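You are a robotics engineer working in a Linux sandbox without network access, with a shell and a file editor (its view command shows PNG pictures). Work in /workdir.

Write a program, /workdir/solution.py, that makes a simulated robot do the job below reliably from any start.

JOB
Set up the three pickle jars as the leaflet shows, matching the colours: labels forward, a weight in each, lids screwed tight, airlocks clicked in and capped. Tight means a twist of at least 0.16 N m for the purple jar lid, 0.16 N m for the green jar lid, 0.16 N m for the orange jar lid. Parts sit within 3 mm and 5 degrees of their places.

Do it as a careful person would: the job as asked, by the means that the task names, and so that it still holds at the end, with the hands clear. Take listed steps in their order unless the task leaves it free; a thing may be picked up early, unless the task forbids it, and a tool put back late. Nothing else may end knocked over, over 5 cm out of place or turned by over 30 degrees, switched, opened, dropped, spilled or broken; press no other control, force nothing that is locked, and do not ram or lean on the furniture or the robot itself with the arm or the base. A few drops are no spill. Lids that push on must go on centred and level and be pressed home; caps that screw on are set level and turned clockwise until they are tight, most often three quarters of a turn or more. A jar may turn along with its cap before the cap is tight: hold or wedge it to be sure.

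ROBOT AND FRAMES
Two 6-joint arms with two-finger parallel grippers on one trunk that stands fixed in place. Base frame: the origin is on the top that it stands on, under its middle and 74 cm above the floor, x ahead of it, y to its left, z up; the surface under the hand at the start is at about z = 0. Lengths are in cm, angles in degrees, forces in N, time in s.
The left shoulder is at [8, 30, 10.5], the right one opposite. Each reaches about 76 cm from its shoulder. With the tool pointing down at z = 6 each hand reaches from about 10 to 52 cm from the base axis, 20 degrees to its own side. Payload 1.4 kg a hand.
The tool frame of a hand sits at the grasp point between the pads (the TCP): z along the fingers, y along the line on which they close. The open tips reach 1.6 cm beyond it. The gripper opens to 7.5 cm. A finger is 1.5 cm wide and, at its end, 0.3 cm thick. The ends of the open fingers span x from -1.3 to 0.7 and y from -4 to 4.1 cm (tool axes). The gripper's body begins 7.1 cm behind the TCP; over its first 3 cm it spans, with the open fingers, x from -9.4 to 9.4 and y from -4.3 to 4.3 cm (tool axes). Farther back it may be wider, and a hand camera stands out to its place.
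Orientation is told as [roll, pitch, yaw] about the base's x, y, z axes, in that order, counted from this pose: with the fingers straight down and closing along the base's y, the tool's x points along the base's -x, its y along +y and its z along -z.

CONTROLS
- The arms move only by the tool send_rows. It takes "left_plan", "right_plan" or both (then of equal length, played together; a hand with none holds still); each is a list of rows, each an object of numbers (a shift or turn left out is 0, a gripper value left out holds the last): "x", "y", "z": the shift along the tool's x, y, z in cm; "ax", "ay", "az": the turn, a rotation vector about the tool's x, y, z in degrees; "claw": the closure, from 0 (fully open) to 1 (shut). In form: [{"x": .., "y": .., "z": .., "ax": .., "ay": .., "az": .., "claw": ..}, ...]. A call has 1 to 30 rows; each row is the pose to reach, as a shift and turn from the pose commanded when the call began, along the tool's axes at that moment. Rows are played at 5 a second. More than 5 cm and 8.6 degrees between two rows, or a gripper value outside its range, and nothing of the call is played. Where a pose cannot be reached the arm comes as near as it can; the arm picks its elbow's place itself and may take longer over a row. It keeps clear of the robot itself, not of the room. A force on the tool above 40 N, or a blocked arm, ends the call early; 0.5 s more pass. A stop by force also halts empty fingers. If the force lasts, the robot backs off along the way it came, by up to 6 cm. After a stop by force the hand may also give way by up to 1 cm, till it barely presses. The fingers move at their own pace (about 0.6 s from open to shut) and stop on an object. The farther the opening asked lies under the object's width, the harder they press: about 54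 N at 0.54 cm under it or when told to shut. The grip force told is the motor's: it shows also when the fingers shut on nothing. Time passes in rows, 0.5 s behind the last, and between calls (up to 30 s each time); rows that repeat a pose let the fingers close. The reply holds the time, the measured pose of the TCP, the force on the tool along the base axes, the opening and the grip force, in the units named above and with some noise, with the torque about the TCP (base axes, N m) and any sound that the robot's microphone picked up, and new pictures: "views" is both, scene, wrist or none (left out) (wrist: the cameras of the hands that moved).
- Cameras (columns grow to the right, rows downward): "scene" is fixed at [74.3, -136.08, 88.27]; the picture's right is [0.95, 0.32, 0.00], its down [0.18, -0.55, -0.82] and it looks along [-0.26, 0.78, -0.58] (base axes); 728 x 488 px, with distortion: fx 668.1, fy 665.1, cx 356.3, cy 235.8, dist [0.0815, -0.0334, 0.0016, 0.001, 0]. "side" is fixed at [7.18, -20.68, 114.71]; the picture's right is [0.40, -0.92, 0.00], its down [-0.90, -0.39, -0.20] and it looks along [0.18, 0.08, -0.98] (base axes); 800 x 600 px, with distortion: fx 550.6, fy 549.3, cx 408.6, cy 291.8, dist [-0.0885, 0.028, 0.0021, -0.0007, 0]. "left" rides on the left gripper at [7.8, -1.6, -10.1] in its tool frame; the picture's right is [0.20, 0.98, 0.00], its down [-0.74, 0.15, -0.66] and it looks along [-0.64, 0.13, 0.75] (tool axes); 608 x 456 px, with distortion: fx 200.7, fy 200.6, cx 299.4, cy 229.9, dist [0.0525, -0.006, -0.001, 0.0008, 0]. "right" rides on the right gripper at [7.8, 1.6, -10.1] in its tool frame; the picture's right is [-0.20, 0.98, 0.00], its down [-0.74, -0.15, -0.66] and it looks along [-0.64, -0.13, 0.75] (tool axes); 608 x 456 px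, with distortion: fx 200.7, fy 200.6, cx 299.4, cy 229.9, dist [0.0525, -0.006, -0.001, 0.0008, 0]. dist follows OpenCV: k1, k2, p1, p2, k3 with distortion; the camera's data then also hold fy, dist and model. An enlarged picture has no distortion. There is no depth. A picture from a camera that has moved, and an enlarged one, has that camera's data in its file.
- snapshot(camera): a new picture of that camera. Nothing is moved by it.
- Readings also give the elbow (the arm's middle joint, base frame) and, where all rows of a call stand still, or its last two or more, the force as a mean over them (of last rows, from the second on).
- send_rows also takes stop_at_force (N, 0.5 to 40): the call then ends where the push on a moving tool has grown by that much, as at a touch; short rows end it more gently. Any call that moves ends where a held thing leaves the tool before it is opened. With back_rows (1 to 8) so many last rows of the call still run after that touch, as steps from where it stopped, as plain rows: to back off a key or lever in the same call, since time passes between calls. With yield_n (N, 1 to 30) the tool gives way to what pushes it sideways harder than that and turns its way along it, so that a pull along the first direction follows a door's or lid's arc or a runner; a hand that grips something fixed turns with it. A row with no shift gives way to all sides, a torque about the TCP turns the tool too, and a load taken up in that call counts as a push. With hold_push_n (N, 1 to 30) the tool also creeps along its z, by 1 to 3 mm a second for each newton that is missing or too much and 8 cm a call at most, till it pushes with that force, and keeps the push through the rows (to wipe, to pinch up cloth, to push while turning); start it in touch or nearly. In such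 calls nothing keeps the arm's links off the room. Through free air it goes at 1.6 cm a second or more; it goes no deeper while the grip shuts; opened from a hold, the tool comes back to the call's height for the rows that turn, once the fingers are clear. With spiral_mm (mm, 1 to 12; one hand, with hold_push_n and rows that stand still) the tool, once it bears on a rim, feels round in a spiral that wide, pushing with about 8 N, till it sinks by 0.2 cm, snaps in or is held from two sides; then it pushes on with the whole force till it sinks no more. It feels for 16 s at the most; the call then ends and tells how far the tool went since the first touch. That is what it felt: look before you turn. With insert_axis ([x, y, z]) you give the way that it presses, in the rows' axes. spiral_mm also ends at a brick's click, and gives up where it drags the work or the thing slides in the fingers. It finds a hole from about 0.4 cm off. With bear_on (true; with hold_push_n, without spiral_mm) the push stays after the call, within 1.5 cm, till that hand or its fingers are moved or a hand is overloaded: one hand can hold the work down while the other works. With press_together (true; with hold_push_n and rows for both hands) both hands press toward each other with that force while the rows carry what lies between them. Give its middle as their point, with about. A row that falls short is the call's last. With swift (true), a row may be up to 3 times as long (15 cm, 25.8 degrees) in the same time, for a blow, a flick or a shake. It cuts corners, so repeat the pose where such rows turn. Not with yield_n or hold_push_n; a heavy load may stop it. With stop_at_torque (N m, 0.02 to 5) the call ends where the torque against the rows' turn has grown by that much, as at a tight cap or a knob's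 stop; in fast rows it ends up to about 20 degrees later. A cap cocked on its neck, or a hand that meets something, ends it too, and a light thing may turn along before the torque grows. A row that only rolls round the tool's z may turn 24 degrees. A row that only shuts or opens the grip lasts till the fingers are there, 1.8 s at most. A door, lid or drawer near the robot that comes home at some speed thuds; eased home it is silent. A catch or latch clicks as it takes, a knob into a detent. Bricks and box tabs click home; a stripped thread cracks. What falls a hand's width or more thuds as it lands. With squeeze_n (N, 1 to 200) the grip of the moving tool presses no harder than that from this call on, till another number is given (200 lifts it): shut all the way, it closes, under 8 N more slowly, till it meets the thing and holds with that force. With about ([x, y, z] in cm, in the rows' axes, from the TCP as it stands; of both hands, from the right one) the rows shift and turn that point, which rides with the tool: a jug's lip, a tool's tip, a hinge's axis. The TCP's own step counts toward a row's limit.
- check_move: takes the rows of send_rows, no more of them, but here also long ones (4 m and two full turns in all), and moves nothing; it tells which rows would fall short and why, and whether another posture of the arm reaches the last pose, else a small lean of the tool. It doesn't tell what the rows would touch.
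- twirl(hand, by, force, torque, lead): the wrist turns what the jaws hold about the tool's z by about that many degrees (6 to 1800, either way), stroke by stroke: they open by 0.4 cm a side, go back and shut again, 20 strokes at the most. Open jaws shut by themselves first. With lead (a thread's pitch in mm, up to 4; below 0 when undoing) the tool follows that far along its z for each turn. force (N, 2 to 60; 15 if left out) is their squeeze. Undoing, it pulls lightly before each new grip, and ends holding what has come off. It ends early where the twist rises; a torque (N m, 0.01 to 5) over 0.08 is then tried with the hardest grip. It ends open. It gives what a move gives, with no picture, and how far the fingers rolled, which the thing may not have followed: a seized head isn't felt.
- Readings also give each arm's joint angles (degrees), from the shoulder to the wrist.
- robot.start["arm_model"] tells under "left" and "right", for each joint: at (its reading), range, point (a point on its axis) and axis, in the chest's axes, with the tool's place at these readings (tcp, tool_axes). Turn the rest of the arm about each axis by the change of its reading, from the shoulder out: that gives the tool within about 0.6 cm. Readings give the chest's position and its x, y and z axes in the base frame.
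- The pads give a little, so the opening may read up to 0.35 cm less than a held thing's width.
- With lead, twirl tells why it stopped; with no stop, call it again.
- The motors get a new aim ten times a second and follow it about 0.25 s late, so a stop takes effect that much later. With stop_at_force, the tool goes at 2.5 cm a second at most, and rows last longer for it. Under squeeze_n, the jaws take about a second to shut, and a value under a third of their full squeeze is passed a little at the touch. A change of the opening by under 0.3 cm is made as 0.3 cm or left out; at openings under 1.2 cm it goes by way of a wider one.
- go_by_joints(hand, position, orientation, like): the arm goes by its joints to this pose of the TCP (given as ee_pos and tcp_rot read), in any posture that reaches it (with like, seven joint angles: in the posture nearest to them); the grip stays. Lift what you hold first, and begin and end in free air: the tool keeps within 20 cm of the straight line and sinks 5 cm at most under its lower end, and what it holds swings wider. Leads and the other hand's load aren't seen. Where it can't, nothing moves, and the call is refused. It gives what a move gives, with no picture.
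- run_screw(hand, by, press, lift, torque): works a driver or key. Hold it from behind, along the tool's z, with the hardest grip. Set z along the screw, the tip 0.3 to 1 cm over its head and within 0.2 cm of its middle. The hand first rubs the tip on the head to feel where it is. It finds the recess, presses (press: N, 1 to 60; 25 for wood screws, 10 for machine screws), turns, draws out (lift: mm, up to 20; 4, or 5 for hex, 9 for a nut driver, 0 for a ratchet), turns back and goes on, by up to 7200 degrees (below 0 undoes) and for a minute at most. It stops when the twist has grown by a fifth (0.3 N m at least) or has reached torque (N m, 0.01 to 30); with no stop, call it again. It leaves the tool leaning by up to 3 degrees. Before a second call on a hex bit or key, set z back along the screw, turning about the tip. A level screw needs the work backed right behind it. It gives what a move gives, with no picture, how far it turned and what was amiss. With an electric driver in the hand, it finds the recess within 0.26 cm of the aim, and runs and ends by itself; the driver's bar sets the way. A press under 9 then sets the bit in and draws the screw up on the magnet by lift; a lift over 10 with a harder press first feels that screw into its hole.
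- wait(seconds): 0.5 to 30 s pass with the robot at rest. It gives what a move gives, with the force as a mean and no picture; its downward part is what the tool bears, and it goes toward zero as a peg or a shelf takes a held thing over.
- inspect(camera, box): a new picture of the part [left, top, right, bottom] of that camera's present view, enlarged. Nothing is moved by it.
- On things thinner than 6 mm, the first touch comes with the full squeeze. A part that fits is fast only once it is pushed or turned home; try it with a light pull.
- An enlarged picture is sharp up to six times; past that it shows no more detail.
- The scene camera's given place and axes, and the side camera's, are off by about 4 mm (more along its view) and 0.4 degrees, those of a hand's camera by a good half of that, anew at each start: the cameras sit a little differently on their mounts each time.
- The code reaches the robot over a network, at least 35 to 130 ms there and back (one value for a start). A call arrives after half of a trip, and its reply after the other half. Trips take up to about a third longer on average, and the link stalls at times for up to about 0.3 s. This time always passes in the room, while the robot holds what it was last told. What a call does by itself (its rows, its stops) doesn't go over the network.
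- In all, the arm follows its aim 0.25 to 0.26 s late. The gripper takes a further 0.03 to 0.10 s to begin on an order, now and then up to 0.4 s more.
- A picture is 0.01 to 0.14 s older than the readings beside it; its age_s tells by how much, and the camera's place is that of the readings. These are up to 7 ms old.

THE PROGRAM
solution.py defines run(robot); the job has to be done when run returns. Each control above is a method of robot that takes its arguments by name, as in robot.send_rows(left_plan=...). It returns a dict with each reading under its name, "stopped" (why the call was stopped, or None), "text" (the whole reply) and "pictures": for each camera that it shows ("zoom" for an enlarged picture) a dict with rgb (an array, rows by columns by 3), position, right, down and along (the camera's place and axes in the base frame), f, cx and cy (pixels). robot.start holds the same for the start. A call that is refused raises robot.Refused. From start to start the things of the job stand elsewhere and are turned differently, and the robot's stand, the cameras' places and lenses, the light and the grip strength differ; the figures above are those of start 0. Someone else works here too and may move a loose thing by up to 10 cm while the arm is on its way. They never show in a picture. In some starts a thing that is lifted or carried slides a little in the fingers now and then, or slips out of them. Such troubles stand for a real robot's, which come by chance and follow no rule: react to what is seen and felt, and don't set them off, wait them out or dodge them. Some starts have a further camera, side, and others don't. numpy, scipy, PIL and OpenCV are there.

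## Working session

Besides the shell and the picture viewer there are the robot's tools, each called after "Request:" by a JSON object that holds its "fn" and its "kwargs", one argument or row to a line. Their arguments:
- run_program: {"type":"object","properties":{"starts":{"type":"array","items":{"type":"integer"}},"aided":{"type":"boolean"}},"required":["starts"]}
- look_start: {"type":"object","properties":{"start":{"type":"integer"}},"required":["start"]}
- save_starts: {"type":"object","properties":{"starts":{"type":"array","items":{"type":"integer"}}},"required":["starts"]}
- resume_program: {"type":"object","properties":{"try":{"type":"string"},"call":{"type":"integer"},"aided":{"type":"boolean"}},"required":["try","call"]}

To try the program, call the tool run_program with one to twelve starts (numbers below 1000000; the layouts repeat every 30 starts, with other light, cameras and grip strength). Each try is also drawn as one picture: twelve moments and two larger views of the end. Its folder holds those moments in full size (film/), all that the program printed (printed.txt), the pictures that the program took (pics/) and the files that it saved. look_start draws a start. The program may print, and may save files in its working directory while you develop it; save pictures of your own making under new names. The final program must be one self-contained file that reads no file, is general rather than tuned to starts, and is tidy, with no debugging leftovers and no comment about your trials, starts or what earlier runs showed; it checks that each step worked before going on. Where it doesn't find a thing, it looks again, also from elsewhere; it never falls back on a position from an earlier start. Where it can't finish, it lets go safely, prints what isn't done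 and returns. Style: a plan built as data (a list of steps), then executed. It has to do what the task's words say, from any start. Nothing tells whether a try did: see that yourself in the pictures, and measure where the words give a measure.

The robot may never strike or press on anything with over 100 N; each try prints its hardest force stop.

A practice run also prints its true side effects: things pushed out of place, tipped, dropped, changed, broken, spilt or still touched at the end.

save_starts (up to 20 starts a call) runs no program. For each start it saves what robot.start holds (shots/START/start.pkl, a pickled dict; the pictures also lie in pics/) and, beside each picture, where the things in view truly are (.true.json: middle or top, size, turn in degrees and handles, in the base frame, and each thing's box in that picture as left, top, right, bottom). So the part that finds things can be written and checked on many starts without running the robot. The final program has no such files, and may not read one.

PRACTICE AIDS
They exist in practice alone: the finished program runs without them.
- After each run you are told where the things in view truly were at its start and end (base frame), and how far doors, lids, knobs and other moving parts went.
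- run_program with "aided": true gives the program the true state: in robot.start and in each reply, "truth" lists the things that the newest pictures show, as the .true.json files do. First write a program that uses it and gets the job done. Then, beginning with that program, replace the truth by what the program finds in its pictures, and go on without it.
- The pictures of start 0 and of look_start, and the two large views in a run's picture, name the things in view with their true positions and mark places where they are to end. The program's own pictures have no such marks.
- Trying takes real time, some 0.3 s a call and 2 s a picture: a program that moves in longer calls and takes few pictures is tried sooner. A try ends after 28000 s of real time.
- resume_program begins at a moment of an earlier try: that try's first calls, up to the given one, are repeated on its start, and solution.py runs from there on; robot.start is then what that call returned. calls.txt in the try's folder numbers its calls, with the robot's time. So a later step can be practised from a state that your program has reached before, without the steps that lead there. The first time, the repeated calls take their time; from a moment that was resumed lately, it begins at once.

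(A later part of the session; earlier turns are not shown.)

```bash
cd /workdir; cat src/d_vision.py; cat src/e_finding.py
```

```text
# ---------------------------------------------------------------- measuring in pictures

# Each colour's hues (where they begin, are sure, and end) and the saturation at which it is sure.
HUES = {'purple': ((270, 288, 346, 360), 0.42), 'green': ((48, 62, 132, 150), 0.42),
        'orange': ((12, 20, 31, 38), 0.5), 'wood': ((24, 32, 48, 58), 0.33)}
ON_TOP = ('top', 'dark', 'bright', 'hollow')  # the looks of pieces that show from above only


def saturation(rgb):
    return np.ptp(rgb, axis=-1) / (rgb.max(-1) + 12)


def tint(rgb, colour, faint=False):
    """How surely (0 to 1) the pixels have this colour, which is faint behind glass."""
    hues, sure = HUES[colour]
    hue = cv2.cvtColor(np.float32(rgb), cv2.COLOR_RGB2HSV)[..., 0] if rgb.size else rgb[..., 0]
    strength = np.interp(saturation(rgb), (0.04, 0.16, sure), (0, 0.7, 1)) if faint else ramp(saturation(rgb), 0.14, sure)
    return np.float32(np.interp(hue, hues, (0, 1, 1, 0)) * strength)


def edge_likeness(look, colour, inner, outer):
    """How well (0 to 1) the colours inside and outside an edge suit a piece with this look."""
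    light = (inner.sum(-1) + 20) / (outer.sum(-1) + 20)
    if look in ('paint', 'pickles', 'wood'):
        colour = 'wood' if look == 'wood' else colour
        return ramp(tint(inner, colour) - tint(outer, colour), 0.12, 0.5)
    if look in ('plastic', 'thin plastic'):
        as_vivid = ramp(np.ptp(outer, axis=-1) / (np.ptp(inner, axis=-1) + 1), 0.5, 0.85)
        return ramp(tint(inner, colour) - tint(outer, colour) * as_vivid, 0.12, 0.5) * (1 if look == 'plastic' else 0.5)
    if look == 'dark':
        return tint(outer, colour) * ramp(light, 0.87, 0.6)
    if look == 'hollow':
        return 0.5 * tint(outer, 'wood') * ramp(light, 0.92, 0.7)
    if look == 'cavity':
        return ramp(light, 0.95, 0.8) * (tint(outer, colour) if colour else ramp(saturation(outer), 0.35, 0.2))
    if look == 'glass':
        return 0.6 - 0.5 * tint(inner, colour) * ramp(tint(outer, colour), 0.6, 0.2)
    if look == 'label':
        return ramp((inner.min(-1) + 10) / (outer.min(-1) + 10), 1.2, 1.6) * ramp(saturation(outer) - saturation(inner), 0.04, 0.16)
    if look == 'top':
        return tint(inner, colour) * ramp(light, 1.05, 1.2)
    if look == 'bright':
        return ramp(saturation(inner), 0.35, 0.2) * ramp(light, 1.02, 1.15)
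    return ramp(saturation(inner), 0.5, 0.35)


def camera_pose(picture):
    u, _, v = np.linalg.svd(np.column_stack([picture['right'], picture['down'], picture['along']]))
    pose = frame(picture['position'])
    pose[:3, :3] = u @ v
    return pose


class View:
    """A picture with its camera's pose and lens, and the convex point sets that hide parts of it."""

    def __init__(self, picture, pose, balance, screens=()):
        self.image = cv2.GaussianBlur(picture['rgb'].astype(np.float32), (0, 0), 0.7) * np.float32(balance)
        self.size = np.array(self.image.shape[1::-1])
        self.focal = np.array([picture['f'], picture.get('fy', picture['f'])])
        self.centre = np.array([picture['cx'], picture['cy']])
        self.lens = picture.get('dist', (0, 0, 0, 0))[:4]
        self.pose = pose
        self.screens = list(screens)

    def depth(self, points):
        return (points - place(self.pose)) @ self.pose[:3, 2]

    def flat(self, points):
        local = to_local(self.pose, points)
        return local[..., :2] / np.maximum(local[..., 2:], 0.05)

    def pixel(self, points):
        x, y = np.moveaxis(self.flat(points), -1, 0)
        k1, k2, p1, p2 = self.lens
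        r2 = np.minimum(x * x + y * y, 4)
        scale = 1 + k1 * r2 + k2 * r2 * r2
        bent = [x * scale + 2 * p1 * x * y + p2 * (r2 + 2 * x * x), y * scale + p1 * (r2 + 2 * y * y) + 2 * p2 * x * y]
        return np.stack(bent, -1) * self.focal + self.centre

    def shows(self, pixels, margin=3):
        return ((pixels >= margin) & (pixels <= self.size - 1 - margin)).all(-1)

    def sample(self, pixels, image=None):
        image = self.image if image is None else image
        where = pixels.astype(np.float32).reshape(len(pixels), -1, 2)
        values = cv2.remap(image, where, None, cv2.INTER_LINEAR, borderMode=cv2.BORDER_REPLICATE)
        return values.reshape(pixels.shape[:-1] + image.shape[2:])

    def offset(self, seen, due):
        """The level shift from a point to the line of sight of another."""
        to_seen, to_due = seen - place(self.pose), due - place(self.pose)
        return to_seen * to_due[2] / to_seen[2] - to_due

    def hull(self, points):
        """The points that make the outline of a convex set, in order."""
        points = points[self.depth(points) > 0.8]
        if len(points) < 3:
            return points[:0]
        return points[cv2.convexHull(self.flat(points).astype(np.float32), returnPoints=False)[:, 0]]

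    def covers(self, hull, points, margin):
        """Which points appear inside an outline, or within a margin (as an angle in radians) of it."""
        if len(hull) < 3:
            return np.zeros(len(points), bool)
        corners = self.flat(hull)
        outward = unit(np.roll(corners, -1, 0) - corners)[:, ::-1] * [1, -1]
        return (self.flat(points) @ outward.T - (corners * outward).sum(1) < margin).all(1)

    def hides(self, points, margin=0.012):
        hidden = np.zeros(len(points), bool)
        for screen in self.screens:
            covered = self.covers(self.hull(screen), points, margin)
            if covered.any():
                walls = ConvexHull(screen).equations
                outward = walls[(points @ walls[:, :3].T + walls[:, 3]).argmax(1), :3]
                hidden |= covered & ((outward * unit(place(self.pose) - points)).sum(1) < 0.25)
        return hidden


def turned_away(piece, eye):
    """Whether a piece that shows from one side only has its back to the eye."""
    points, look = piece
    middle = points.mean(0)
    if look == 'label':
        return unit(eye - middle) @ unit(middle * [1, 1, 0]) < 0.3
    return look in ON_TOP and eye[2] < points[:, 2].min() + 1 or look == 'cavity' and eye[2] > -2


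def outline(view, shape, pose):
    """The outline of a shape: its points in sight, their tangents and pieces, and what share of all they are."""
    hulls = [view.hull(apply(pose, points)) for points, _ in shape.pieces]
    spacing = max(0.06, 2.5 * norm(place(pose) - place(view.pose)) / view.focal[0])
    parts, eye = [np.zeros((0, 7))], to_local(pose, place(view.pose))
    for index, hull in enumerate(hulls):
        if len(hull) < 3 or turned_away(shape.pieces[index], eye):
            continue
        sides = np.roll(hull, -1, 0) - hull
        ends = np.cumsum(norm(sides))
        along = np.arange(spacing / 2, ends[-1], spacing * (0.4 if shape.pieces[index][1] == 'label' else 1))
        side = np.searchsorted(ends, along)
        tangents = unit(sides[side])
        points = hull[side] + sides[side] - tangents * (ends[side] - along)[:, None]
        keep = np.ones(len(points), bool)
        for other, (_, look) in enumerate(shape.pieces):
            if other != index and look == shape.pieces[index][1] and look not in ('hollow', 'label'):
                keep &= ~view.covers(hulls[other], points, -0.001)
        parts.append(np.c_[points, tangents, np.full(len(points), index)][keep])
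    edges = np.vstack(parts)
    seen = view.shows(view.pixel(edges[:, :3])) & ~view.hides(edges[:, :3])
    return edges[seen, :3], edges[seen, 3:6], edges[seen, 6], seen.sum() / max(len(seen), 1)


def edges_across(view, thing, pixels, outward, pieces, reach):
    """The offsets and scores of the edges that lie on short lines across an outline."""
    steps = np.arange(-reach - 4, reach + 5)
    lines = pixels[:, None] + steps[:, None] * outward[:, None]
    along = outward[:, None, ::-1] * [1.5, -1.5]
    colours = sum(view.sample(lines + k * along) for k in (-1, 0, 1)) / 3
    slope = norm(colours[:, 2:] - colours[:, :-2]) * 160 / (colours[:, 1:-1].max(-1) + 40)
    before, peak, after = slope[:, 2:-4], slope[:, 3:-3], slope[:, 4:-2]
    inner, outer = (colours[:, 1:-7] + colours[:, 2:-6]) / 2, (colours[:, 6:-2] + colours[:, 7:-1]) / 2
    sharpness = peak - np.minimum(slope[:, :-6], slope[:, 6:])
    scores = ramp(np.minimum(sharpness, 3 * sharpness - peak), 3, 14) * (peak > before) * (peak >= after)
    scores *= view.shows(lines[:, 4:-4])
    for index, (_, look) in enumerate(thing.shape.pieces):
        own = pieces == index
        scores[own] *= edge_likeness(look, thing.colour, inner[own], outer[own])
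    offsets = steps[4:-4] + 0.5 * (before - after) / np.minimum(before - 2 * peak + after, -1e-6)
    return np.where(scores > 0, offsets, 0), scores.astype(float)


def consensus(offsets, scores, slopes, amounts, blur, draws=600):
    """Of many changes that put a few outline points on edges, the one that puts the most of them there."""
    count, reach = slopes.shape[1], offsets.shape[1] // 2
    if not scores.any():
        return -amounts
    drawn = np.random.default_rng(0).choice(scores.size, (draws, count + 1), p=scores.ravel() / scores.sum())
    chosen = slopes[drawn // scores.shape[1]] / blur
    stiffness = np.swapaxes(chosen, 1, 2) @ chosen + np.eye(count)
    pull = np.einsum('dpc,dp->dc', chosen, offsets.ravel()[drawn] / blur) - amounts
    changes = np.vstack([np.zeros(count), np.linalg.solve(stiffness, pull[..., None])[..., 0]])
    steps = np.arange(-reach, reach + 1)
    support = np.minimum(scores @ np.exp(-0.5 * ((steps[:, None] - steps) / blur) ** 2), 1)
    expected = np.rint(changes @ slopes.T).astype(int)
    found = support[np.arange(len(slopes)), np.clip(expected, -reach, reach) + reach] * (np.abs(expected) <= reach)
    return changes[(found.mean(1) - 0.003 * np.square(amounts + changes).sum(1)).argmax()]


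@dataclass
class Fit:
    pose: np.ndarray
    quality: float  # the share of the visible outline that lies on a suitable edge
    in_sight: float  # the share of the outline that is visible
    by_piece: list  # the quality of each piece's outline
    amounts: np.ndarray
    covariance: np.ndarray


def fit(view, thing, start, freedom, reaches=(20, 10, 5, 3)):
    """Move a thing from a start pose until its outline lies on the picture's edges.

    The columns of freedom are the shifts and turns (in the start's axes) that are one standard deviation.
    """
    count = freedom.shape[1]

    def pose_at(amounts):
        step = amounts @ freedom.T
        return start @ frame(step[..., :3], step[..., 3:])

    amounts, weights, stiffness = np.zeros(count), np.zeros(1), np.eye(count)
    for reach in reaches:
        pose = pose_at(amounts)
        points, tangents, pieces, in_sight = outline(view, thing.shape, pose)
        if len(points) < 12:
            return Fit(start, 0.0, 0.0, [0.0] * len(thing.shape.pieces), np.zeros(count), np.eye(count))
        pixels = view.pixel(points)
        outward = unit(view.pixel(points + 0.01 * tangents) - pixels)[:, ::-1] * [1, -1]
        offsets, scores = edges_across(view, thing, pixels, outward, pieces, reach)
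        nudged = apply(pose_at(amounts + 1e-3 * np.eye(count)), to_local(pose, points))
        slopes = ((view.pixel(nudged) - pixels) * outward).sum(-1).T / 1e-3
        change = consensus(offsets, scores, slopes, amounts, max(reach / 9, 1.0))
        for blur in np.repeat(np.geomspace(max(reach / 6, 1.5), max(reach / 12, 0.8), 3), 2):
            misses = offsets - (slopes @ change)[:, None]
            pulls = scores * np.exp(-0.5 * (misses / blur) ** 2)
            total = pulls.sum(1)
            weights = total / (total + 0.05)
            weighted = slopes.T * weights / (4 * blur * blur)
            stiffness = weighted @ slopes + np.eye(count)
            change += np.linalg.solve(stiffness, weighted @ ((pulls * misses).sum(1) / (total + 1e-9)) - amounts - change)
        amounts = amounts + change
    by_piece = [weights[pieces == index].sum() / max((pieces == index).sum(), 1) for index in range(len(thing.shape.pieces))]
    due = np.array([look != 'label' for _, look in thing.shape.pieces])[pieces.astype(int)]
    return Fit(pose_at(amounts), weights.sum() / max(due.sum(), 12), in_sight, by_piece, amounts, np.linalg.inv(stiffness))


def freedom(pose, about, axes, shifts, turns):
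    """Freedom for a fit: spreads of shifts along the given axes, and of turns round them at a point."""
    axes, lever = pose[:3, :3].T @ axes, to_local(pose, about)
    turning = axes * turns
    return np.block([[axes * shifts, np.radians(np.cross(lever, turning.T).T)], [np.zeros((3, 3)), turning]])


class Calibration:
    """A Kalman filter over both arms' errors and the rack's place, fed with pictures of the rack."""

    def __init__(self, mounts):
        self.mounts = mounts
        self.state = np.zeros(2 * len(ERROR_SPREAD) + 3)
        self.covariance = np.diag(np.square(2 * ERROR_SPREAD + [1.5, 1.5, 3.0]))

    def errors(self, hand, state=None):
        first = len(ERROR_SPREAD) * (hand == 'right')
        return (self.state if state is None else state)[..., first:first + len(ERROR_SPREAD)]

    def shift(self, hand, state=None):
        """What makes up for the errors in the working posture, where the TCP truly is where it reads."""
        posture = np.array([0, 25, 72.5, 82.5, 0, 0])
        return place(forward(hand, posture) - forward(hand, posture + joint_errors(posture, self.errors(hand, state))))

    def tool(self, hand, reading, state=None):
        """Where the tool truly is when it reads so."""
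        joints = backward(hand, reading)
        return moved(forward(hand, joints + joint_errors(joints, self.errors(hand, state))), self.shift(hand, state))

    def joints(self, hand, tool, straightest=ELBOW_BEND):
        """The joint readings at which the tool truly is there."""
        joints = backward(hand, moved(tool, -self.shift(hand)), straightest)
        return joints - joint_errors(joints, self.errors(hand))

    def camera(self, hand, reading, state=None):
        errors = self.errors(hand, state)
        return self.tool(hand, reading, state) @ frame(errors[..., 12:15], errors[..., 15:]) @ self.mounts[hand]

    def rack(self, state=None):
        x, y, yaw = np.moveaxis((self.state if state is None else state)[..., -3:], -1, 0)
        return frame(np.stack([x, y, 0 * x], -1), yaw[..., None] * Z)

    def learn(self, hand, reading, view, rack):
        """Take in a picture. Returns the rack's pose as this arm has to aim at it from here, or None."""
        states = self.state + 1e-3 * np.vstack([np.zeros(len(self.state)), np.eye(len(self.state))])
        seen = np.linalg.inv(self.camera(hand, reading, states)) @ self.rack(states)
        slopes = between(seen[0], seen[1:]).T / 1e-3
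        start = view.pose @ seen[0]
        play = freedom(start, place(view.pose), np.eye(3), [0.06] * 3, [0.2] * 3)
        spread = np.linalg.cholesky(slopes @ self.covariance @ slopes.T + play @ play.T)
        pixels = 2.5 * view.focal[0] * math.sqrt(np.square(spread[:3]).sum()) / norm(place(seen[0]))
        found = fit(view, rack, start, spread, search_reaches(pixels))
        if found.quality < 0.45 or found.in_sight < 0.12:
            return None
        gain = self.covariance @ slopes.T @ np.linalg.inv(spread).T
        self.state = self.state + gain @ found.amounts
        self.covariance = self.covariance + gain @ (found.covariance - np.eye(6)) @ gain.T
        return self.camera(hand, reading) @ np.linalg.inv(view.pose) @ found.pose


def search_reaches(pixels):
    """Ever shorter search lines for a fit whose start may be so many pixels off."""
    return [reach for reach in (48, 32, 20, 20, 10, 10) if reach < 1.6 * pixels] + [6, 4, 3]


# ---------------------------------------------------------------- finding things in pictures

def stances(kind, tilts=None):
    """The poses in which a thing leans so (by default: as usual) with its middle over the origin."""
    shape, step = SHAPES[kind], 15.0 if kind in PARTS else 5.0
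    return np.concatenate([spin(Z, np.arange(0, 360 if tilt % 180 else shape.period, step)) @ stance(kind, tilt)
                           for tilt in tilts or shape.tilts[:1]])


@functools.cache
def probes(kind):
    """Points inside the part of a thing that has its colour, and points round that part."""
    shape = SHAPES[kind]
    pieces = [points for points, look in shape.pieces if look == shape.pieces[0][1]]
    inner = np.vstack([points - 0.35 * np.clip(points - points.mean(0), -1, 1) for points in pieces])
    whole = np.vstack(pieces)
    x, y, _ = np.abs(whole).max(0) + 1.0
    if kind == 'leaflet':
        inner = apply(BOARD @ frame([0, 0, 15.2], 90 * X), border(19.5, 13.7))
        outer = apply(BOARD @ frame([0, 0, 15.2], 90 * X), border(23, 17.2))
    elif kind in ('rack', 'stand'):
        outer = border(x, y) + 0.8 * Z
    else:
        outer = rings(*((x * (1.2 if kind == 'jar' else 1), z) for z in np.quantile(whole[:, 2], (0.2, 0.6))))[::3]
    return np.random.default_rng(0).permutation(inner)[:56], outer


def border(half_x, half_y):
    """Points round a level rectangle."""
    along = np.linspace(-1, 1, 10)
    return np.vstack([grid(along, (-1, 1), (0,)), grid((-1, 1), along, (0,))]) * [half_x, half_y, 0]


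def likeness(view, thing):
    """A picture of how much the pixels look like the thing; nothing where they are screened."""
    if thing.kind in ('weight', 'cap', 'leaflet'):
        image = 1.5 * np.log((view.image * np.float32([1, 1.05, 1.2])).min(-1) + 20)  # they are a warm white
    elif (thing.kind, thing.colour) == ('airlock', 'orange'):  # wood in the shade has its hue, but is duller
        image = tint(view.image, thing.colour) * np.ptp(view.image, axis=-1) / 110
    else:
        image = tint(view.image, thing.colour or 'wood', faint=thing.kind == 'airlock')
    for screen in view.screens:
        hull = view.hull(screen)
        if len(hull) > 2:
            cv2.fillConvexPoly(image, np.clip(view.pixel(hull), -9999, 9999).round().astype(np.int32), np.nan)
    return np.pad(image, 1, constant_values=np.nan)


def contrasts(view, image, kind, poses, step=1):
    """For each pose, by how much more a likeness picture holds inside the thing than round it."""
    def values(points):
        points = apply(poses, points[::step])
        pixels = np.where(view.depth(points)[..., None] > 1, view.pixel(points), -1)
        x, y = np.moveaxis(np.clip(pixels.round() + 1, 0, view.size + 1).astype(int), -1, 0)
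        return np.sort(image[y, x], -1)

    def share(values, part):
        return np.take_along_axis(values, (part * np.isfinite(values).sum(-1, keepdims=True)).astype(int), -1)[..., 0]

    inner, outer = map(values, probes(kind))
    inside = np.mean([share(inner, part) for part in (0.05, 0.15, 0.3, 0.5, 0.7)], 0)
    outside = np.mean([share(outer, part) for part in (0.3, 0.45, 0.6, 0.75, 0.85)], 0)
    in_sight = np.isfinite(inner).mean(-1) * np.isfinite(outer).mean(-1)
    return np.nan_to_num((inside - outside) * ramp(in_sight, 0.1, 1) ** 0.4)


def likely_poses(view, thing, poses, count, apart):
    """Those of the poses that suit the picture best and lie apart."""
    image = likeness(view, thing)
    if len(poses) > 20000:
        rough = [contrasts(view, image, thing.kind, some, 7) for some in np.array_split(poses, len(poses) // 10000)]
        poses = poses[np.argsort(-np.concatenate(rough))[:10000]]
    poses = poses[view.shows(view.pixel(place(poses)), -view.size.max()) & (view.depth(place(poses)) > 1)]
    scores = contrasts(view, image, thing.kind, poses)
    ends = apply(poses, np.array([[0, 0, 0], [0, 0, 2 * thing.shape.middle], [thing.shape.period / 40, 0, 0]]))
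    chosen = []
    while len(chosen) < count and scores.max(initial=0) > 0.08:
        best = scores.argmax()
        chosen.append(poses[best])
        scores[norm(ends - ends[best]).max(1) < apart] = 0
    return chosen


def outlined_poses(view, thing, poses, shifts, count):
    """Those of the poses, each with its best shift, whose outlines run most along edges of any kind."""
    down, across = np.gradient(np.log(view.image.sum(-1) + 60))
    doubled = (across + 1j * down) ** 2  # the same for an edge from dark to light as from light to dark
    doubled /= np.abs(doubled) + 0.012 ** 2
    blur = 0.15 * view.focal[0] / view.depth(place(poses[0]))
    edges = cv2.GaussianBlur(np.float32(np.stack([doubled.real, doubled.imag], -1)), (0, 0), blur)
    scores = np.zeros((len(poses), len(shifts)))
    for pose, score in zip(poses, scores):
        points, tangents, _, _ = outline(view, thing.shape, pose)
        if len(points):
            along = unit(view.pixel(points + 0.01 * tangents) - view.pixel(points)) @ [1, 1j]
            score[:] = -(view.sample(view.pixel(points + shifts[:, None]), edges) @ [1, 1j] / along ** 2).real.mean(1)
    return moved(poses, shifts[scores.argmax(1)])[np.argsort(-scores.max(1))[:count]]


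def spread(poses, spots):
    return moved(poses, spots[:, None]).reshape(-1, 4, 4)


def fit_resting(view, thing, pose, doubt):
    """Fit a thing that rests within about doubt of a pose."""
    middle = place(pose @ frame(thing.shape.middle * Z))
    tilt = 2.5 if thing.kind == 'airlock' or lean(pose) > 60 else 4 if lean(pose) > 5 else 1.5 if thing.pocket else 0.05
    height = 0.05 if view.depth(middle) > 40 else 0.3
    if thing.kind == 'weight' and thing.pocket and lean(pose) < 5:  # else it would be drawn to the rims of the glass
        tilt, height = 0.5, 0.1
    turn = 0.01 if thing.kind in ROUND and abs(pose[2, 2]) > 0.9 else (6 if thing.kind in PARTS else 2.5) * doubt
    leeway = freedom(pose, middle, np.eye(3), [doubt, doubt, height], [tilt, tilt, turn])
    return fit(view, thing, pose, leeway, search_reaches(2 * doubt * view.focal[0] / view.depth(middle)))


def best_of(fits):
    return max(filter(None, fits), key=lambda found: found.quality * found.in_sight ** 0.3, default=None)


def locate(view, thing, poses, count, apart):
    """The best fit of a thing that begins at one of the likeliest of these poses, or None."""
    return best_of(fit_resting(view, thing, pose, apart / 2) for pose in likely_poses(view, thing, poses, count, apart))


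def slide(hold, later):
    """How far a thing has slid and turned at the pads from one hold to another."""
    change = between(frame(Z), later @ np.linalg.inv(hold) @ frame(Z))
    return norm(change[:3]), norm(change[3:])


def fit_held(view, thing, tool, hold, first_hold):
    """Fit a thing that may have slid and turned between the pads."""
    pads = tool @ frame(Z)

    def fit_from(pose, play, reaches):
        leeway = freedom(pose, place(pads), tool[:3, :3], [0.3 * play, 0.15, 0.3 * play], [0.4, 3.0 * play, 0.4])
        return fit(view, thing, pose, leeway, reaches)

    slides = grid(np.linspace(-1.2, 1.2, 9), (0,), np.linspace(-1.2, 1.2, 9), (0,), np.linspace(-30, 30, 13), (0,))
    poses = pads @ frame(slides[:, :3], slides[:, 3:]) @ frame(-Z) @ hold
    unmoved = fit_from(tool @ hold, 1, (20, 10, 6, 4))
    starts = [*moved(tool @ first_hold, np.outer((0, -0.7, -2), Z)), *likely_poses(view, thing, poses, 3, 0.4)]
    others = [fit_from(pose, 2, (48, 32, 20, 10, 6, 4)) for pose in starts]

    def merit(found):
        shift, turn = slide(first_hold, np.linalg.inv(tool) @ found.pose)
        return found.quality * ramp(found.in_sight, 0, unmoved.in_sight + 1e-9) + 0.03 * (found is unmoved) - 0.03 * shift - 0.005 * turn

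    return max([unmoved, *others], key=merit)


def face_colours(view, pose, xs, y, zs):
    """The colours on a patch of a thing's front face, and how clearly (0 to 1) the view shows them."""
    points = apply(pose, grid(xs, (y,), zs))
    pixels = view.pixel(points)
    seen = view.shows(pixels) & ~view.hides(points) & (view.depth(points) > 1)
    square_on = unit(points.mean(0) - place(view.pose)) @ pose[:3, 1]
    return view.sample(pixels[:, None])[seen], ramp(square_on, 0.2, 0.55) * ramp(seen.mean(), 0.3, 0.9)


def note_labels(view, jar, found):
    """Add what a fit shows to the evidence for each face of a jar: above 0 if it looks labelled, below if not."""
    if lean(found.pose) > 30:
        return
    evidence = []
    for pose, outlined in zip(found.pose @ FACES, ramp(np.array(found.by_piece[-4:]), 0.3, 0.6)):
        colours, clarity = face_colours(view, pose, np.linspace(-1.5, 1.5, 9), -2.8, np.linspace(3.5, 4.7, 5))
        evidence.append(clarity and clarity * (2 * outlined - (1 - outlined) * ramp(tint(colours, jar.colour).mean(), 0.2, 0.5)))
    jar.labels = np.clip(jar.labels + np.array(evidence), -1, 2)


def rack_labels(view, pose):
    """For the rack's front and back and each pocket along it, how much the label there has each colour."""
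    labels = np.zeros((2, 3, 3))
    for side, pocket in itertools.product(range(2), range(3)):
        colours, clarity = face_colours(view, pose @ spin(Z, 180 * side), POCKETS[pocket] + np.linspace(-3.7, 3.7, 31), -4.5,
                                        np.linspace(0.3, 2.1, 8))
        labels[side, pocket] = [clarity and clarity * tint(colours, colour, colour != 'orange').mean() for colour in COLOURS]
    return labels
```

```bash
cd /workdir; cat src/g_planning.py; cat dev/off.py dev/t222.py dev/t219.py dev/t221d.py
```

```text
# ---------------------------------------------------------------- planning

AZIMUTHS = np.arange(0, 360, 10.0)
REGRASP_COST = 3.0
NECK_Z = 8.5
PLAY = {'jar': 1.9, 'weight': 2.0, 'lid': 1.7, 'airlock': 1.55, 'cap': 1.65, 'stand': 1.8}  # between open fingers
# Tilted more than this, a hand gives way sideways under a push, sees its load edge-on, and has no room in a jar's neck.
FITTING_TILTS = {'weight': (20, 25), 'lid': (10, 30), 'cap': (15, 30)}
# The z at which the fingers take a part that has fallen over: from the side of its top, and of its foot.
UPSET_GRIP_Z = {'jar': (4.2, 4.2), 'weight': (0.45, 0.45), 'lid': (1.1, 0.6), 'cap': (1.1, 0.3)}
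# If need be, a jar is taken higher up, close under its shoulder, and the stand nearer to an end.
GRIP_SHIFTS = {'jar': [1.3 * Z], 'stand': np.outer((-6, -3, 3, 6), X)}
# Where a finger hooks a thing to drag it: how far behind its middle, how high, and how far the tip goes beyond.
HOOKS = {'weight': (0.7, 2.45, 1.0), 'lid': (0.97, 2.4, 1.0), 'airlock': (0.5, 2.9, 1.8), 'cap': (1.88, 1.6, 1.0)}


def grasps(thing):
    """The tool poses that can hold a thing, in the thing's frame, and how little each is liked."""
    if thing.upset:
        tilts, rolls = grid(np.r_[23:162:4], (0, 180)).T
        pads = frame(np.outer(np.where(tilts < 90, *UPSET_GRIP_Z[thing.kind]), Z)) @ facing(180, tilts, rolls)
        liking = np.zeros(len(pads))
    else:
        if thing.kind == 'airlock':
            azimuths, tilts, rolls = grid((180,), np.r_[19:162:7], (0, 180)).T
        else:
            sides = {'jar': (0, 90, 180, 270), 'stand': (0, 180)}.get(thing.kind, (0,))
            azimuths, tilts, rolls = grid(sides, np.r_[thing.shape.steepest:46:5, 48, 51], (0,)).T
        liking = 0.025 * np.abs(tilts - {'jar': 20, 'weight': 25, 'airlock': 70}.get(thing.kind, 15))
        liking += 8 * (tilts < 10) * (thing.kind == 'jar')
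        shifts = np.array([0 * Z, *GRIP_SHIFTS.get(thing.kind, ())])
        pads = spread(frame(thing.shape.grip_z * Z) @ facing(azimuths, tilts, rolls), shifts)
        liking = np.add.outer(3.5 * np.sqrt(norm(shifts)), liking).ravel()
    if thing.kind == 'jar' and not thing.upset:  # by its round neck, if no pair of faces will do
        necks = frame(NECK_Z * Z) @ facing(*grid(np.r_[0:360:12], (-5, 0, 5)).T)
        pads, liking = np.concatenate([pads, necks]), np.r_[liking, np.full(len(necks), 14)]
    if thing.kind == 'airlock' or thing.kind == 'cap' and thing.upset:
        azimuths, rolls = grid(np.r_[135:226:15], (-90, 90)).T
        pads = np.concatenate([pads, frame(thing.shape.middle * Z) @ facing(azimuths, 90, rolls)])
        liking = np.r_[liking, 5 + 0.025 * np.abs(azimuths - 180)]
    return pads @ frame(-Z), liking


def pad_z(grasp):
    return place(grasp @ frame(Z))[..., 2]


def width_for(thing, grasp):
    """A thing's width between the pads. These may also hold it from end to end, a weight by its disc, a jar by its neck."""
    endwise = np.abs(grasp[..., 2, 1]) > 0.7
    by_disc, by_neck = (thing.kind == 'weight') & (pad_z(grasp) < 1), (thing.kind == 'jar') & (pad_z(grasp) > 7.5)
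    return np.select([endwise, by_disc, by_neck], [2 * thing.shape.middle, 3.8, 5.0], thing.shape.grip_width)


def rise_for(thing, grasp):
    """The shift that takes the fingers from a grasp to over the thing."""
    spared = 1.3 * np.maximum(pad_z(grasp) - thing.shape.grip_z, 0) * (thing.kind == 'jar')
    return np.multiply.outer(thing.shape.rise - spared, Z)


def opening_for(thing, grasp):
    return np.minimum(width_for(thing, grasp) + PLAY[thing.kind], FULLY_OPEN)


def fitting_costs(thing):
    """The extra cost of each grasp for fitting a part. In the hand, a jar is measured by its label."""
    holds, _ = grasps(thing)
    if thing.kind in FITTING_TILTS:
        tilts = np.degrees(np.arcsin(holds[:, 0, 2]))
        return 0.4 * np.abs(tilts - np.clip(tilts, *FITTING_TILTS[thing.kind]))
    return (12 * (holds[:, 1, 0] > -0.3) + 30 * (pad_z(holds) > 7.5)) * (thing.kind == 'jar')


def likenesses(thing, pose):
    """The pose and those that look the same."""
    if thing.kind in ('jar', 'stand'):
        return pose[None]
    if not 45 < lean(pose) < 135:
        return pose @ spin(Z, AZIMUTHS)
    return pose @ spin(Z, bearing(pose[2, :2]) + np.arange(-24, 25, 6))


def resting(thing, spots, yaws, tilt=None):
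    """The poses, by spot and yaw, of a thing that leans so (by default: about as now) with its middle over the spots."""
    if tilt is None:
        tilt = min(thing.shape.tilts, key=lambda tilt: abs(tilt - lean(thing.pose)))
    return frame(np.pad(spots, ((0, 0), (0, 1)))[:, None], np.outer(yaws, Z)) @ stance(thing.kind, tilt)


def as_balls(points):
    return np.concatenate([points, np.zeros(points.shape[:-1] + (1,))], -1)


def room_round(thing, poses, solids):
    return clearance(as_balls(apply(poses, thing.points(np.eye(4)))), solids)


def hardship(arm, tools, opening, solids, least=0.35, easy=2.0):
    """How awkward each tool pose is: 0 with room all round, infinite out of reach or nearer than least to anything."""
    stack = tools.reshape(-1, 4, 4)
    if not len(stack):
        return np.zeros(0)
    joints = arm.calibration.joints(arm.hand, stack)
    room = np.minimum(joints - JOINT_LOW, JOINT_HIGH - joints).min(-1)
    cost = np.where(room > min(14 * least, 5), 1.5 * ramp(room, 15, 0) + np.abs(joints[:, 4:]) @ [0.005, 0.003], np.inf)
    for shunned in arm.shunned:
        apart, turn = norm(place(stack) - place(shunned)), norm(stack[:, :3, :3] - shunned[:3, :3]).max(1)
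        cost += 2 * (apart < 8) * ramp(turn, 0.5, 0) + 5 * (apart < 0.8) * ramp(turn, 0.7, 0.3)
    able = np.flatnonzero(np.isfinite(cost))
    for some in np.array_split(able, 1 + len(able) // 400) if len(able) else ():
        gap = least_gap(arm, stack[some], joints[some], opening, solids, None, easy)
        cost[some] += np.where(gap < least, np.inf, 4 * ramp(gap, easy, 0) ** 2)
    return cost.reshape(tools.shape[:-2])


def least_gap(arm, tools, joints, opening, solids, load, enough):
    """The gap that arm, hand and load leave. The fingertips may come closer to the table than the rest."""
    own = hand_balls(arm.hand, opening)
    hand = carried(tools, own if load is None else np.vstack([own, as_balls(load)]))
    balls = np.concatenate([hand, arm_balls(arm.hand, joints)], 1)
    over_table = balls[..., 2] - balls[..., 3]
    over_table[:, np.flatnonzero(own[:, 2] > 0)] *= 3
    from_upper_arm = apply(np.linalg.inv(links(arm.hand, joints)[0]), hand[..., :3])
    from_upper_arm[..., 2] -= np.clip(from_upper_arm[..., 2], 0, UPPER_ARM)
    return np.min([clearance(balls, solids, enough), over_table.min(1),
                   (norm(from_upper_arm) - hand[..., 3] - 4.5).min(1)], 0)


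def grasp_costs(arm, thing, poses, solids):
    """How awkward it is to come down on a thing at each of these poses with each grasp."""
    holds, liking = grasps(thing)
    tools = poses[:, None] @ holds
    cost = np.zeros(tools.shape[:2]) + liking + (0 if arm.calibrated else 1.5)
    wide, shut = opening_for(thing, holds), width_for(thing, holds)
    rises = np.broadcast_to(rise_for(thing, holds), place(tools).shape)
    for share, openings, weight in ((0, wide, 0.9), (1, wide, 0.3), (0.5, wide, 0.3), (0, shut, 0.1)):
        for opening in np.unique(openings):
            able = np.isfinite(cost) & (openings == opening)
            cost[able] += weight * hardship(arm, moved(tools[able], share * rises[able]), opening, solids)
    return cost


def placing_costs(arm, thing, poses, solids):
    """The same for bringing the thing there, which takes room for the thing itself."""
    room = room_round(thing, poses, solids)
    return grasp_costs(arm, thing, poses, solids) + np.where(room < 0.3, np.inf, 3 * ramp(room, 3.5, 0))[:, None]


def taking_cost(thing, solids):
    return min(grasp_costs(arm, thing, likenesses(thing, thing.pose), solids[arm]).min() for arm in solids)


def onward_costs(thing, rests, parking, ending):
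    """For each resting pose, the cost of going on from it or from one that looks the same."""
    onward = np.min([(parking[arm] + ending[arm].min(0)).min(1) for arm in parking], 0).reshape(rests.shape[:2])
    if thing.kind in ROUND and abs(thing.pose[2, 2]) > 0.9:
        onward[:] = onward.min(1, keepdims=True)
    return onward.ravel()


@dataclass
class Move:
    """Taking a thing up at one pose and bringing it to another."""
    arm: Arm
    start: np.ndarray
    grasp: np.ndarray
    end: np.ndarray
    cost: float  # of this move and of those that have to follow
    final: bool

    @property
    def tools(self):
        return np.array([self.start, self.end]) @ self.grasp


def cheapest_move(thing, goals, extras, rests, solids):
    """The first move of the easiest way to one of the goals, by way of up to two resting poses; or None.

    There are extra costs by goal and grasp, and each arm has its own solids.
    """
    holds, _ = grasps(thing)
    starts = likenesses(thing, thing.pose)
    taking = {arm: grasp_costs(arm, thing, starts, solids[arm]) for arm in solids}
    if not any(np.isfinite(costs).any() for costs in taking.values()):
        return None

    def best(ends, costs, final):
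        totals = {arm: taking[arm].min(0) + costs[arm].min(0) for arm in solids}
        arm = min(solids, key=lambda arm: totals[arm].min())
        hold = totals[arm].argmin()
        return Move(arm, starts[taking[arm][:, hold].argmin()], holds[hold], ends[costs[arm][:, hold].argmin()],
                    totals[arm][hold], final)

    ending = {arm: placing_costs(arm, thing, goals, solids[arm]) + extras for arm in solids}
    move = best(goals, ending, True)
    least = sum(min(costs.min() for costs in both.values()) for both in (taking, ending))
    if move.cost > least + REGRASP_COST and len(rests):
        parking = {arm: placing_costs(arm, thing, rests.reshape(-1, 4, 4), solids[arm]) for arm in solids}
        for _ in range(2):
            onward = onward_costs(thing, rests, parking, ending) + REGRASP_COST
            ending = {arm: parking[arm] + onward[:, None] for arm in solids}
            move = min(move, best(rests.reshape(-1, 4, 4), ending, False), key=lambda move: move.cost)
    return move if np.isfinite(move.cost) else None


@dataclass
class Drag:
    """Pulling a thing along the table with the back of a shut finger."""
    arm: Arm
    hook: np.ndarray  # the tool's pose, counted from the spot under the thing's middle
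    pull: np.ndarray  # the finger's way in one stroke
    gain: np.ndarray  # the thing's way in one stroke
    tools: np.ndarray  # on the thing, raised over it, and along the stroke
    cost: float


def hooks(thing, heading):
    """Tool poses that hook a thing's far edge or bear on its top, counted from the spot under its middle.

    With them come their costs, and the finger's and the thing's way in one stroke.
    """
    behind, height, beyond = HOOKS[thing.kind]
    out = spin(Z, heading)[:3, 0]
    contact, pull, gain = behind * out, -4 * out, -3.3 * out
    if thing.kind == 'airlock':
        axis = unit(thing.pose[:3, 2] * [1, 1, 0])
        if abs(axis @ out) > 0.85:
            contact, beyond = axis * (3.35 if axis @ out > 0 else -1.05), 1.0
        else:
            contact, pull, gain = contact + axis, -3 * out, -1.7 * unit(out - axis * (axis @ out))
    tilts, rolls, hooked = grid((50, 56, 62, 66, 70, 73), (-90, 90), (1, 0)).T
    offsets = np.outer(np.sign(rolls) * (0.3 + 0.115 * beyond * hooked), Y) + np.outer(beyond * hooked - 1.6, Z)
    tools = frame(np.outer(hooked, contact) + height * Z) @ facing(heading, tilts, rolls) @ frame(offsets)
    return tools, 0.03 * tilts + 8 * (1 - hooked), pull, gain


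def cheapest_drag(thing, solids):
    """The first stroke of the easiest drag toward a place where the thing can be taken up; or None."""
    if thing.kind not in HOOKS or thing.upset or np.isfinite(taking_cost(thing, solids)):
        return None
    drags, spot = [], thing.middle * [1, 1, 0]
    for arm, turn in itertools.product(solids, range(-60, 61, 10)):
        way = spot - BASES[arm.hand]
        choices, costs, pull, gain = hooks(thing, bearing(way) + turn)
        tools = moved(choices[:, None], spot + 0.4 * Z + np.outer((0, 0, 0.5, 1), pull))
        tools[:, 1] = turned(tools[:, 1], np.degrees(3.1) * np.cross(way, Z) / norm(way) ** 2, BASES[arm.hand])
        raised = [solid.at(frame(1.8 * Z)) for solid in solids[arm]]  # the stretched arm sags
        costs += hardship(arm, tools, 0, raised, least=0.2) @ [1, 0.3, 0.15, 0.15]
        if np.isfinite(costs.min()):
            poses = moved(thing.pose, np.outer(np.arange(1, 9), gain))
            margin = np.clip(room_round(thing, thing.pose, solids[arm]), 0.3, 1.2)  # ribbed rims that touch may cling
            free = np.minimum.accumulate(room_round(thing, poses, solids[arm])) > margin
            taking = [grasp_costs(arm, thing, likenesses(thing, pose), solids[arm]).min() for pose in poses[free]]
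            nearer = norm(way) - norm(way + gain)
            onward = np.min(taking + np.arange(len(taking)), initial=30 - 3 * nearer if free[0] and nearer > 0.5 else np.inf)
            drags.append(Drag(arm, choices[costs.argmin()], pull, gain, tools[costs.argmin()], costs.min() + onward))
    return min((drag for drag in drags if np.isfinite(drag.cost)), key=lambda drag: drag.cost, default=None)


def within_limits(arm, tools):
    """The poses, or those near them that the arm can take."""
    joints = np.clip(arm.calibration.joints(arm.hand, tools, JOINT_LOW[2] + 3), JOINT_LOW + 3, JOINT_HIGH - 3)
    return arm.calibration.tool(arm.hand, forward(arm.hand, joints))


def sweep(arm, start, end, parts):
    """Poses between two, swinging round the arm's base and about the vertical, so that a load stays upright."""
    ends = moved(np.array([start, end]), -BASES[arm.hand])
    headings = bearing(place(ends))
    ends = spin(-Z, headings) @ ends
    twists = wrapped(bearing(ends[:, :3, 1]) - 90)
    first, last = spin(-Z, twists) @ frame(-place(ends)) @ ends
    share = np.c_[1 - parts, parts]
    tools = frame(share @ place(ends), np.outer(share @ twists, Z)) @ first @ frame(turn=np.outer(parts, between(first, last)[3:]))
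    return moved(spin(Z, share @ headings) @ tools, BASES[arm.hand])


def leg(arm, start, end):
    """Poses from one to another: in a sweep if there is a load and the joints allow, else straight by the joints."""
    first, last = backward(arm.hand, start), backward(arm.hand, end)
    count = math.ceil(max(np.abs(last - first).max() / 5, norm(place(end) - place(start)) / 2, 1))
    for _ in range(2):
        parts = np.linspace(0, 1, count + 1)
        tools = forward(arm.hand, np.linspace(first, last, count + 1))
        if arm.held:
            swept = sweep(arm, start, end, parts)
            joints = arm.calibration.joints(arm.hand, swept[1:-1])
            if ((joints > JOINT_LOW + 2) & (joints < JOINT_HIGH - 2)).all() and (np.abs(np.diff(joints, axis=0)) < 20).all():
                tools = swept
        steps = between(tools[:-1], tools[1:])
        count = math.ceil(count * max(norm(steps[:, :3]).max() / 2.8, norm(steps[:, 3:]).max() / 7, 1))
    return tools[1:]


def route(arm, goal, solids, random):
    """The best of several ways from where the tool is to a goal, or None."""
    start = arm.tool
    load = arm.held.points(arm.hold) if arm.held else None

    def gaps(tools):
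        return least_gap(arm, tools, backward(arm.hand, tools), arm.opening, solids, load, 3.0)

    def rate(*stops):
        """By how much a way through these poses comes too near to anything, its cost, and its poses."""
        tools = np.concatenate([leg(arm, *pair) for pair in zip(stops, stops[1:])])
        gap = gaps(tools)
        if gap.min() < min(0.8, end_gaps.min() - 0.2) or (gap < 0).sum() > 2:
            return np.inf, np.inf, tools
        cost = 0.03 * len(tools) + 0.5 * (ramp(gap, 3, 0) ** 2).sum()
        if arm.held:
            leaning = lean(tools @ arm.hold).max() - lean(ends @ arm.hold).max()
            cost += 0.1 * place(tools)[:, 2].max() + 0.05 * leaning
            if arm.held.kind == 'jar' and leaning > 12:
                return np.inf, np.inf, tools
        wanted = np.minimum(1.5, (end_gaps + 0.25 * norm(place(tools)[:, None] - place(ends))).min(1) - 0.15)
        return np.maximum(wanted - gap, 0).sum(), cost, tools

    def above(tool, z):
        return within_limits(arm, moved(tool, max(0, z - place(tool)[2]) * Z))

    def beside(tool):
        tilted = tool @ spin(Y, 0 if arm.held and arm.held.kind == 'jar' else random.normal(0, 8))
        return within_limits(arm, moved(swung(tilted, random.normal(0, 15)), random.normal(3 * Z, random.uniform(2, 8))))

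    ends = np.array([start, goal])
    end_gaps, height = gaps(ends), place(ends)[:, 2].max()
    ways = [rate(start, goal)] + [rate(start, above(start, height + more), above(goal, height + more), goal)
                                  for more in (0.5, 3, 6, 10, 15, 22)]
    trees = [[[start]], [[goal]]]  # the clear ways that have been found from either end
    for count in range(600):
        if min(way[0] for way in ways) <= 0.01 * count:
            break
        own, others = trees[count % 2], trees[1 - count % 2]
        path = own[random.integers(len(own))]
        path = path + [beside(path[-1])]
        if rate(*path[-2:])[0] < 0.1 + 0.005 * count:
            own.append(path)
            stops = path + others[random.integers(len(others))][::-1]
            ways.append(rate(*(stops[::-1] if count % 2 else stops)))
    _, cost, tools = min(ways, key=lambda way: 10 * way[0] + way[1])
    return tools if np.isfinite(cost) else None


"""Offline job on a plain run's pictures."""
from recal import *
import dbg
class Still:
    Refused=Exception
    def __init__(s,start): s.start=start
def truth_things(n):
    seen={}
    for f in glob.glob(f'/workdir/shots/{n}/pics/*.true.json'):
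        for t in json.load(open(f))['things']: seen[(t['name'],tuple(np.round(t.get('centre',(0,)),0)))]=t
    return list(seen.values())
def setup(run,n,upto=9999):
    start=pickle.load(open(f'/workdir/shots/{n}/start.pkl','rb'))
    job=Job(Still(start)); T=truth_things(n)
    job.things=[from_truth(t) for t in T if t['name'] in NAMES]
    f=f'/tmp/cal{n}.pkl'
    if not os.path.exists(f):
        job.things=[]; job.cameras=job.cameras
        for c in job.cameras: c.look=lambda points=None,c=c: View(c.picture,c.pose,c.balance)
        assert job.seek_large('rack',job.cameras)
        pickle.dump(recal(run,job.calibration.state[-3:],upto,start),open(f,'wb'))
        job.things=[from_truth(t) for t in T if t['name'] in NAMES]
    C,bal=pickle.load(open(f,'rb')); job.calibration.state=C.state; job.calibration.covariance=C.covariance
    job.things.append(Thing("rack",None,C.rack()))
    for c in job.cameras: c.look=lambda points=None,c=c: View(c.picture,c.pose,c.balance)
    job.seek_large("leaflet",job.cameras)
    job.homes=[Thing('stand',None,t.pose) for t in job.find('stand')]
    for a in job.arms.values(): a.calibrated=True
    return job
def eye_at(job,run,name,hand):
    """An eye that gives this recorded picture."""
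    p=pic(run,name)
    if hand in job.arms:
        a=job.arms[hand]; a.reading=camera_pose(p)@np.linalg.inv(job.calibration.mounts[hand])
        a.look=lambda points=None: View(p,a.camera,a.balance); return a
    c=next(c for c in job.cameras if c.name==hand); c.look=lambda points=None: View(p,c.pose,c.balance); return c
from off import *
run='055_start222'; job=setup(run,222,130); job.fence_in(); job.bounds=job.walls
cap=max(job.find('cap'),key=lambda t:t.middle[0]); job.forget(cap); spot=np.array([75.5,-44.3,0]); ims=[]
for n,h in (('199_zoom','right'),('198_zoom','right'),('165_zoom','right'),('203_side','side'),('216_scene','scene'),('197_right','right')):
    eye=eye_at(job,run,n,h)
    if h!='right': job.arms['right'].reading=parked('right',20)
    job.arms['right'].opening=0
    v=job.view(eye,cap)
    if 'zoom' not in n:
        sought=Thing('cap',None,np.eye(4)); print('likely',[place(p)[:2] for p in likely_poses(v,sought,job.places('cap'),8,5)])
    for kind,tilt in (('cap',0),('cap',90),('cap',180),('weight',0),('weight',127)):
        th=Thing(kind,None,frame(spot)); f=job.locate_near(v,th,spot,tilt)
        if f:
            th.pose=f.pose; print(n,kind,tilt,'q %.2f vis %.2f'%(f.quality,f.in_sight),np.round(f.by_piece,2),'merit %.2f'%job.merit(th,f),th.middle,f.pose[:3,2])
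            if (kind,tilt)==('cap',90) and 'zoom' in n: ims.append(dbg.draw(v,th,f.pose,k=1))
        else: print(n,kind,tilt,None)
Image.fromarray(dbg.tile(ims,3)).save('/tmp/m1.png')
from off import *
run='055_start219'; job=setup(run,219,140); job.fence_in(); job.bounds=job.walls
cap=job.find('cap')[0]; job.forget(cap); job.things=job.find('rack')+job.find('leaflet'); ims=[]
for n,h in (('1200_zoom','side'),('1204_zoom','right'),('1206_zoom','right'),('1185_zoom','right'),('1189_zoom','right'),('1165_zoom','right'),('1131_zoom','right')):
    eye=eye_at(job,run,n,h)
    if h!='right': job.arms['right'].reading=parked('right',20)
    v=job.view(eye,cap); ray=v.pose[:3,:3]@np.r_[(v.size/2-v.centre)/v.focal,1]; spot=(place(v.pose)-ray*(place(v.pose)[2]-.8)/ray[2])*[1,1,0]
    for kind,tilt in (('cap',0),('cap',90),('cap',180),('weight',0),('weight',127)):
        th=Thing(kind,None,frame(spot)); f=job.locate_near(v,th,spot,tilt)
        if f:
            th.pose=f.pose; print(n,kind,tilt,'q %.2f vis %.2f'%(f.quality,f.in_sight),np.round(f.by_piece,2),'merit %.2f'%job.merit(th,f),th.middle,f.pose[:3,2])
            if (kind,tilt)==('cap',180): ims.append(dbg.draw(v,th,f.pose,k=1))
        else: print(n,kind,tilt,None)
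Image.fromarray(dbg.tile(ims[:3],3)).save('/tmp/m2.png')
exec(open('t221b.py').read().split("for n in '301")[0])
import time
from scipy.optimize import minimize
def speckles(view,poses,patch):
    grey=np.log(view.image.sum(-1)+30)
    s=0.08*view.focal[0]/11
    grey=cv2.GaussianBlur(grey,(0,0),s)-cv2.GaussianBlur(grey,(0,0),5*s)
    val=view.sample(view.pixel(apply(poses,patch)),grey)
    return unit(val-val.mean(-1,keepdims=True))
v0,t0=vw('295_zoom',opening=7.5)
face=FACES[np.argmax([(to_local(rest,place(v0.pose))@(-F[:3,1])) for F in FACES])]
patch=apply(face,grid(np.linspace(-1.9,1.9,20),(-2.6,),np.linspace(0.8,5.6,25)))
ref=speckles(v0,rest[None],patch)[0]
v1,t1=vw('301_zoom')
for name,ref in (('rest',ref),('lifted',speckles(v1,(t1@first)[None],patch)[0])):
  print(name)
  for n in '301_zoom 304_zoom 310_zoom 315_zoom 325_zoom 339_zoom 384_zoom 421_zoom 438_zoom 448_zoom'.split():
    v,tool=vw(n); pads=tool@frame(Z); t=time.time()
    best=np.zeros(6)
    for span in (1,0.3,0.1):
        s=best+span*grid(np.linspace(-1.2,1.2,13),(-0.15,0,0.15),np.linspace(-1.2,1.2,13),(0,),np.linspace(-20,20,11),(0,))
        poses=pads@frame(s[:,:3],s[:,3:])@frame(-Z)@first
        ncc=speckles(v,poses,patch)@ref; best=s[ncc.argmax()]; P=poses[ncc.argmax()]
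    print(n,'ncc %.2f'%ncc.max(),best,'foot',place(P),'lean %.1f'%lean(P),P[:3,2],'%.1fs'%(time.time()-t))
```

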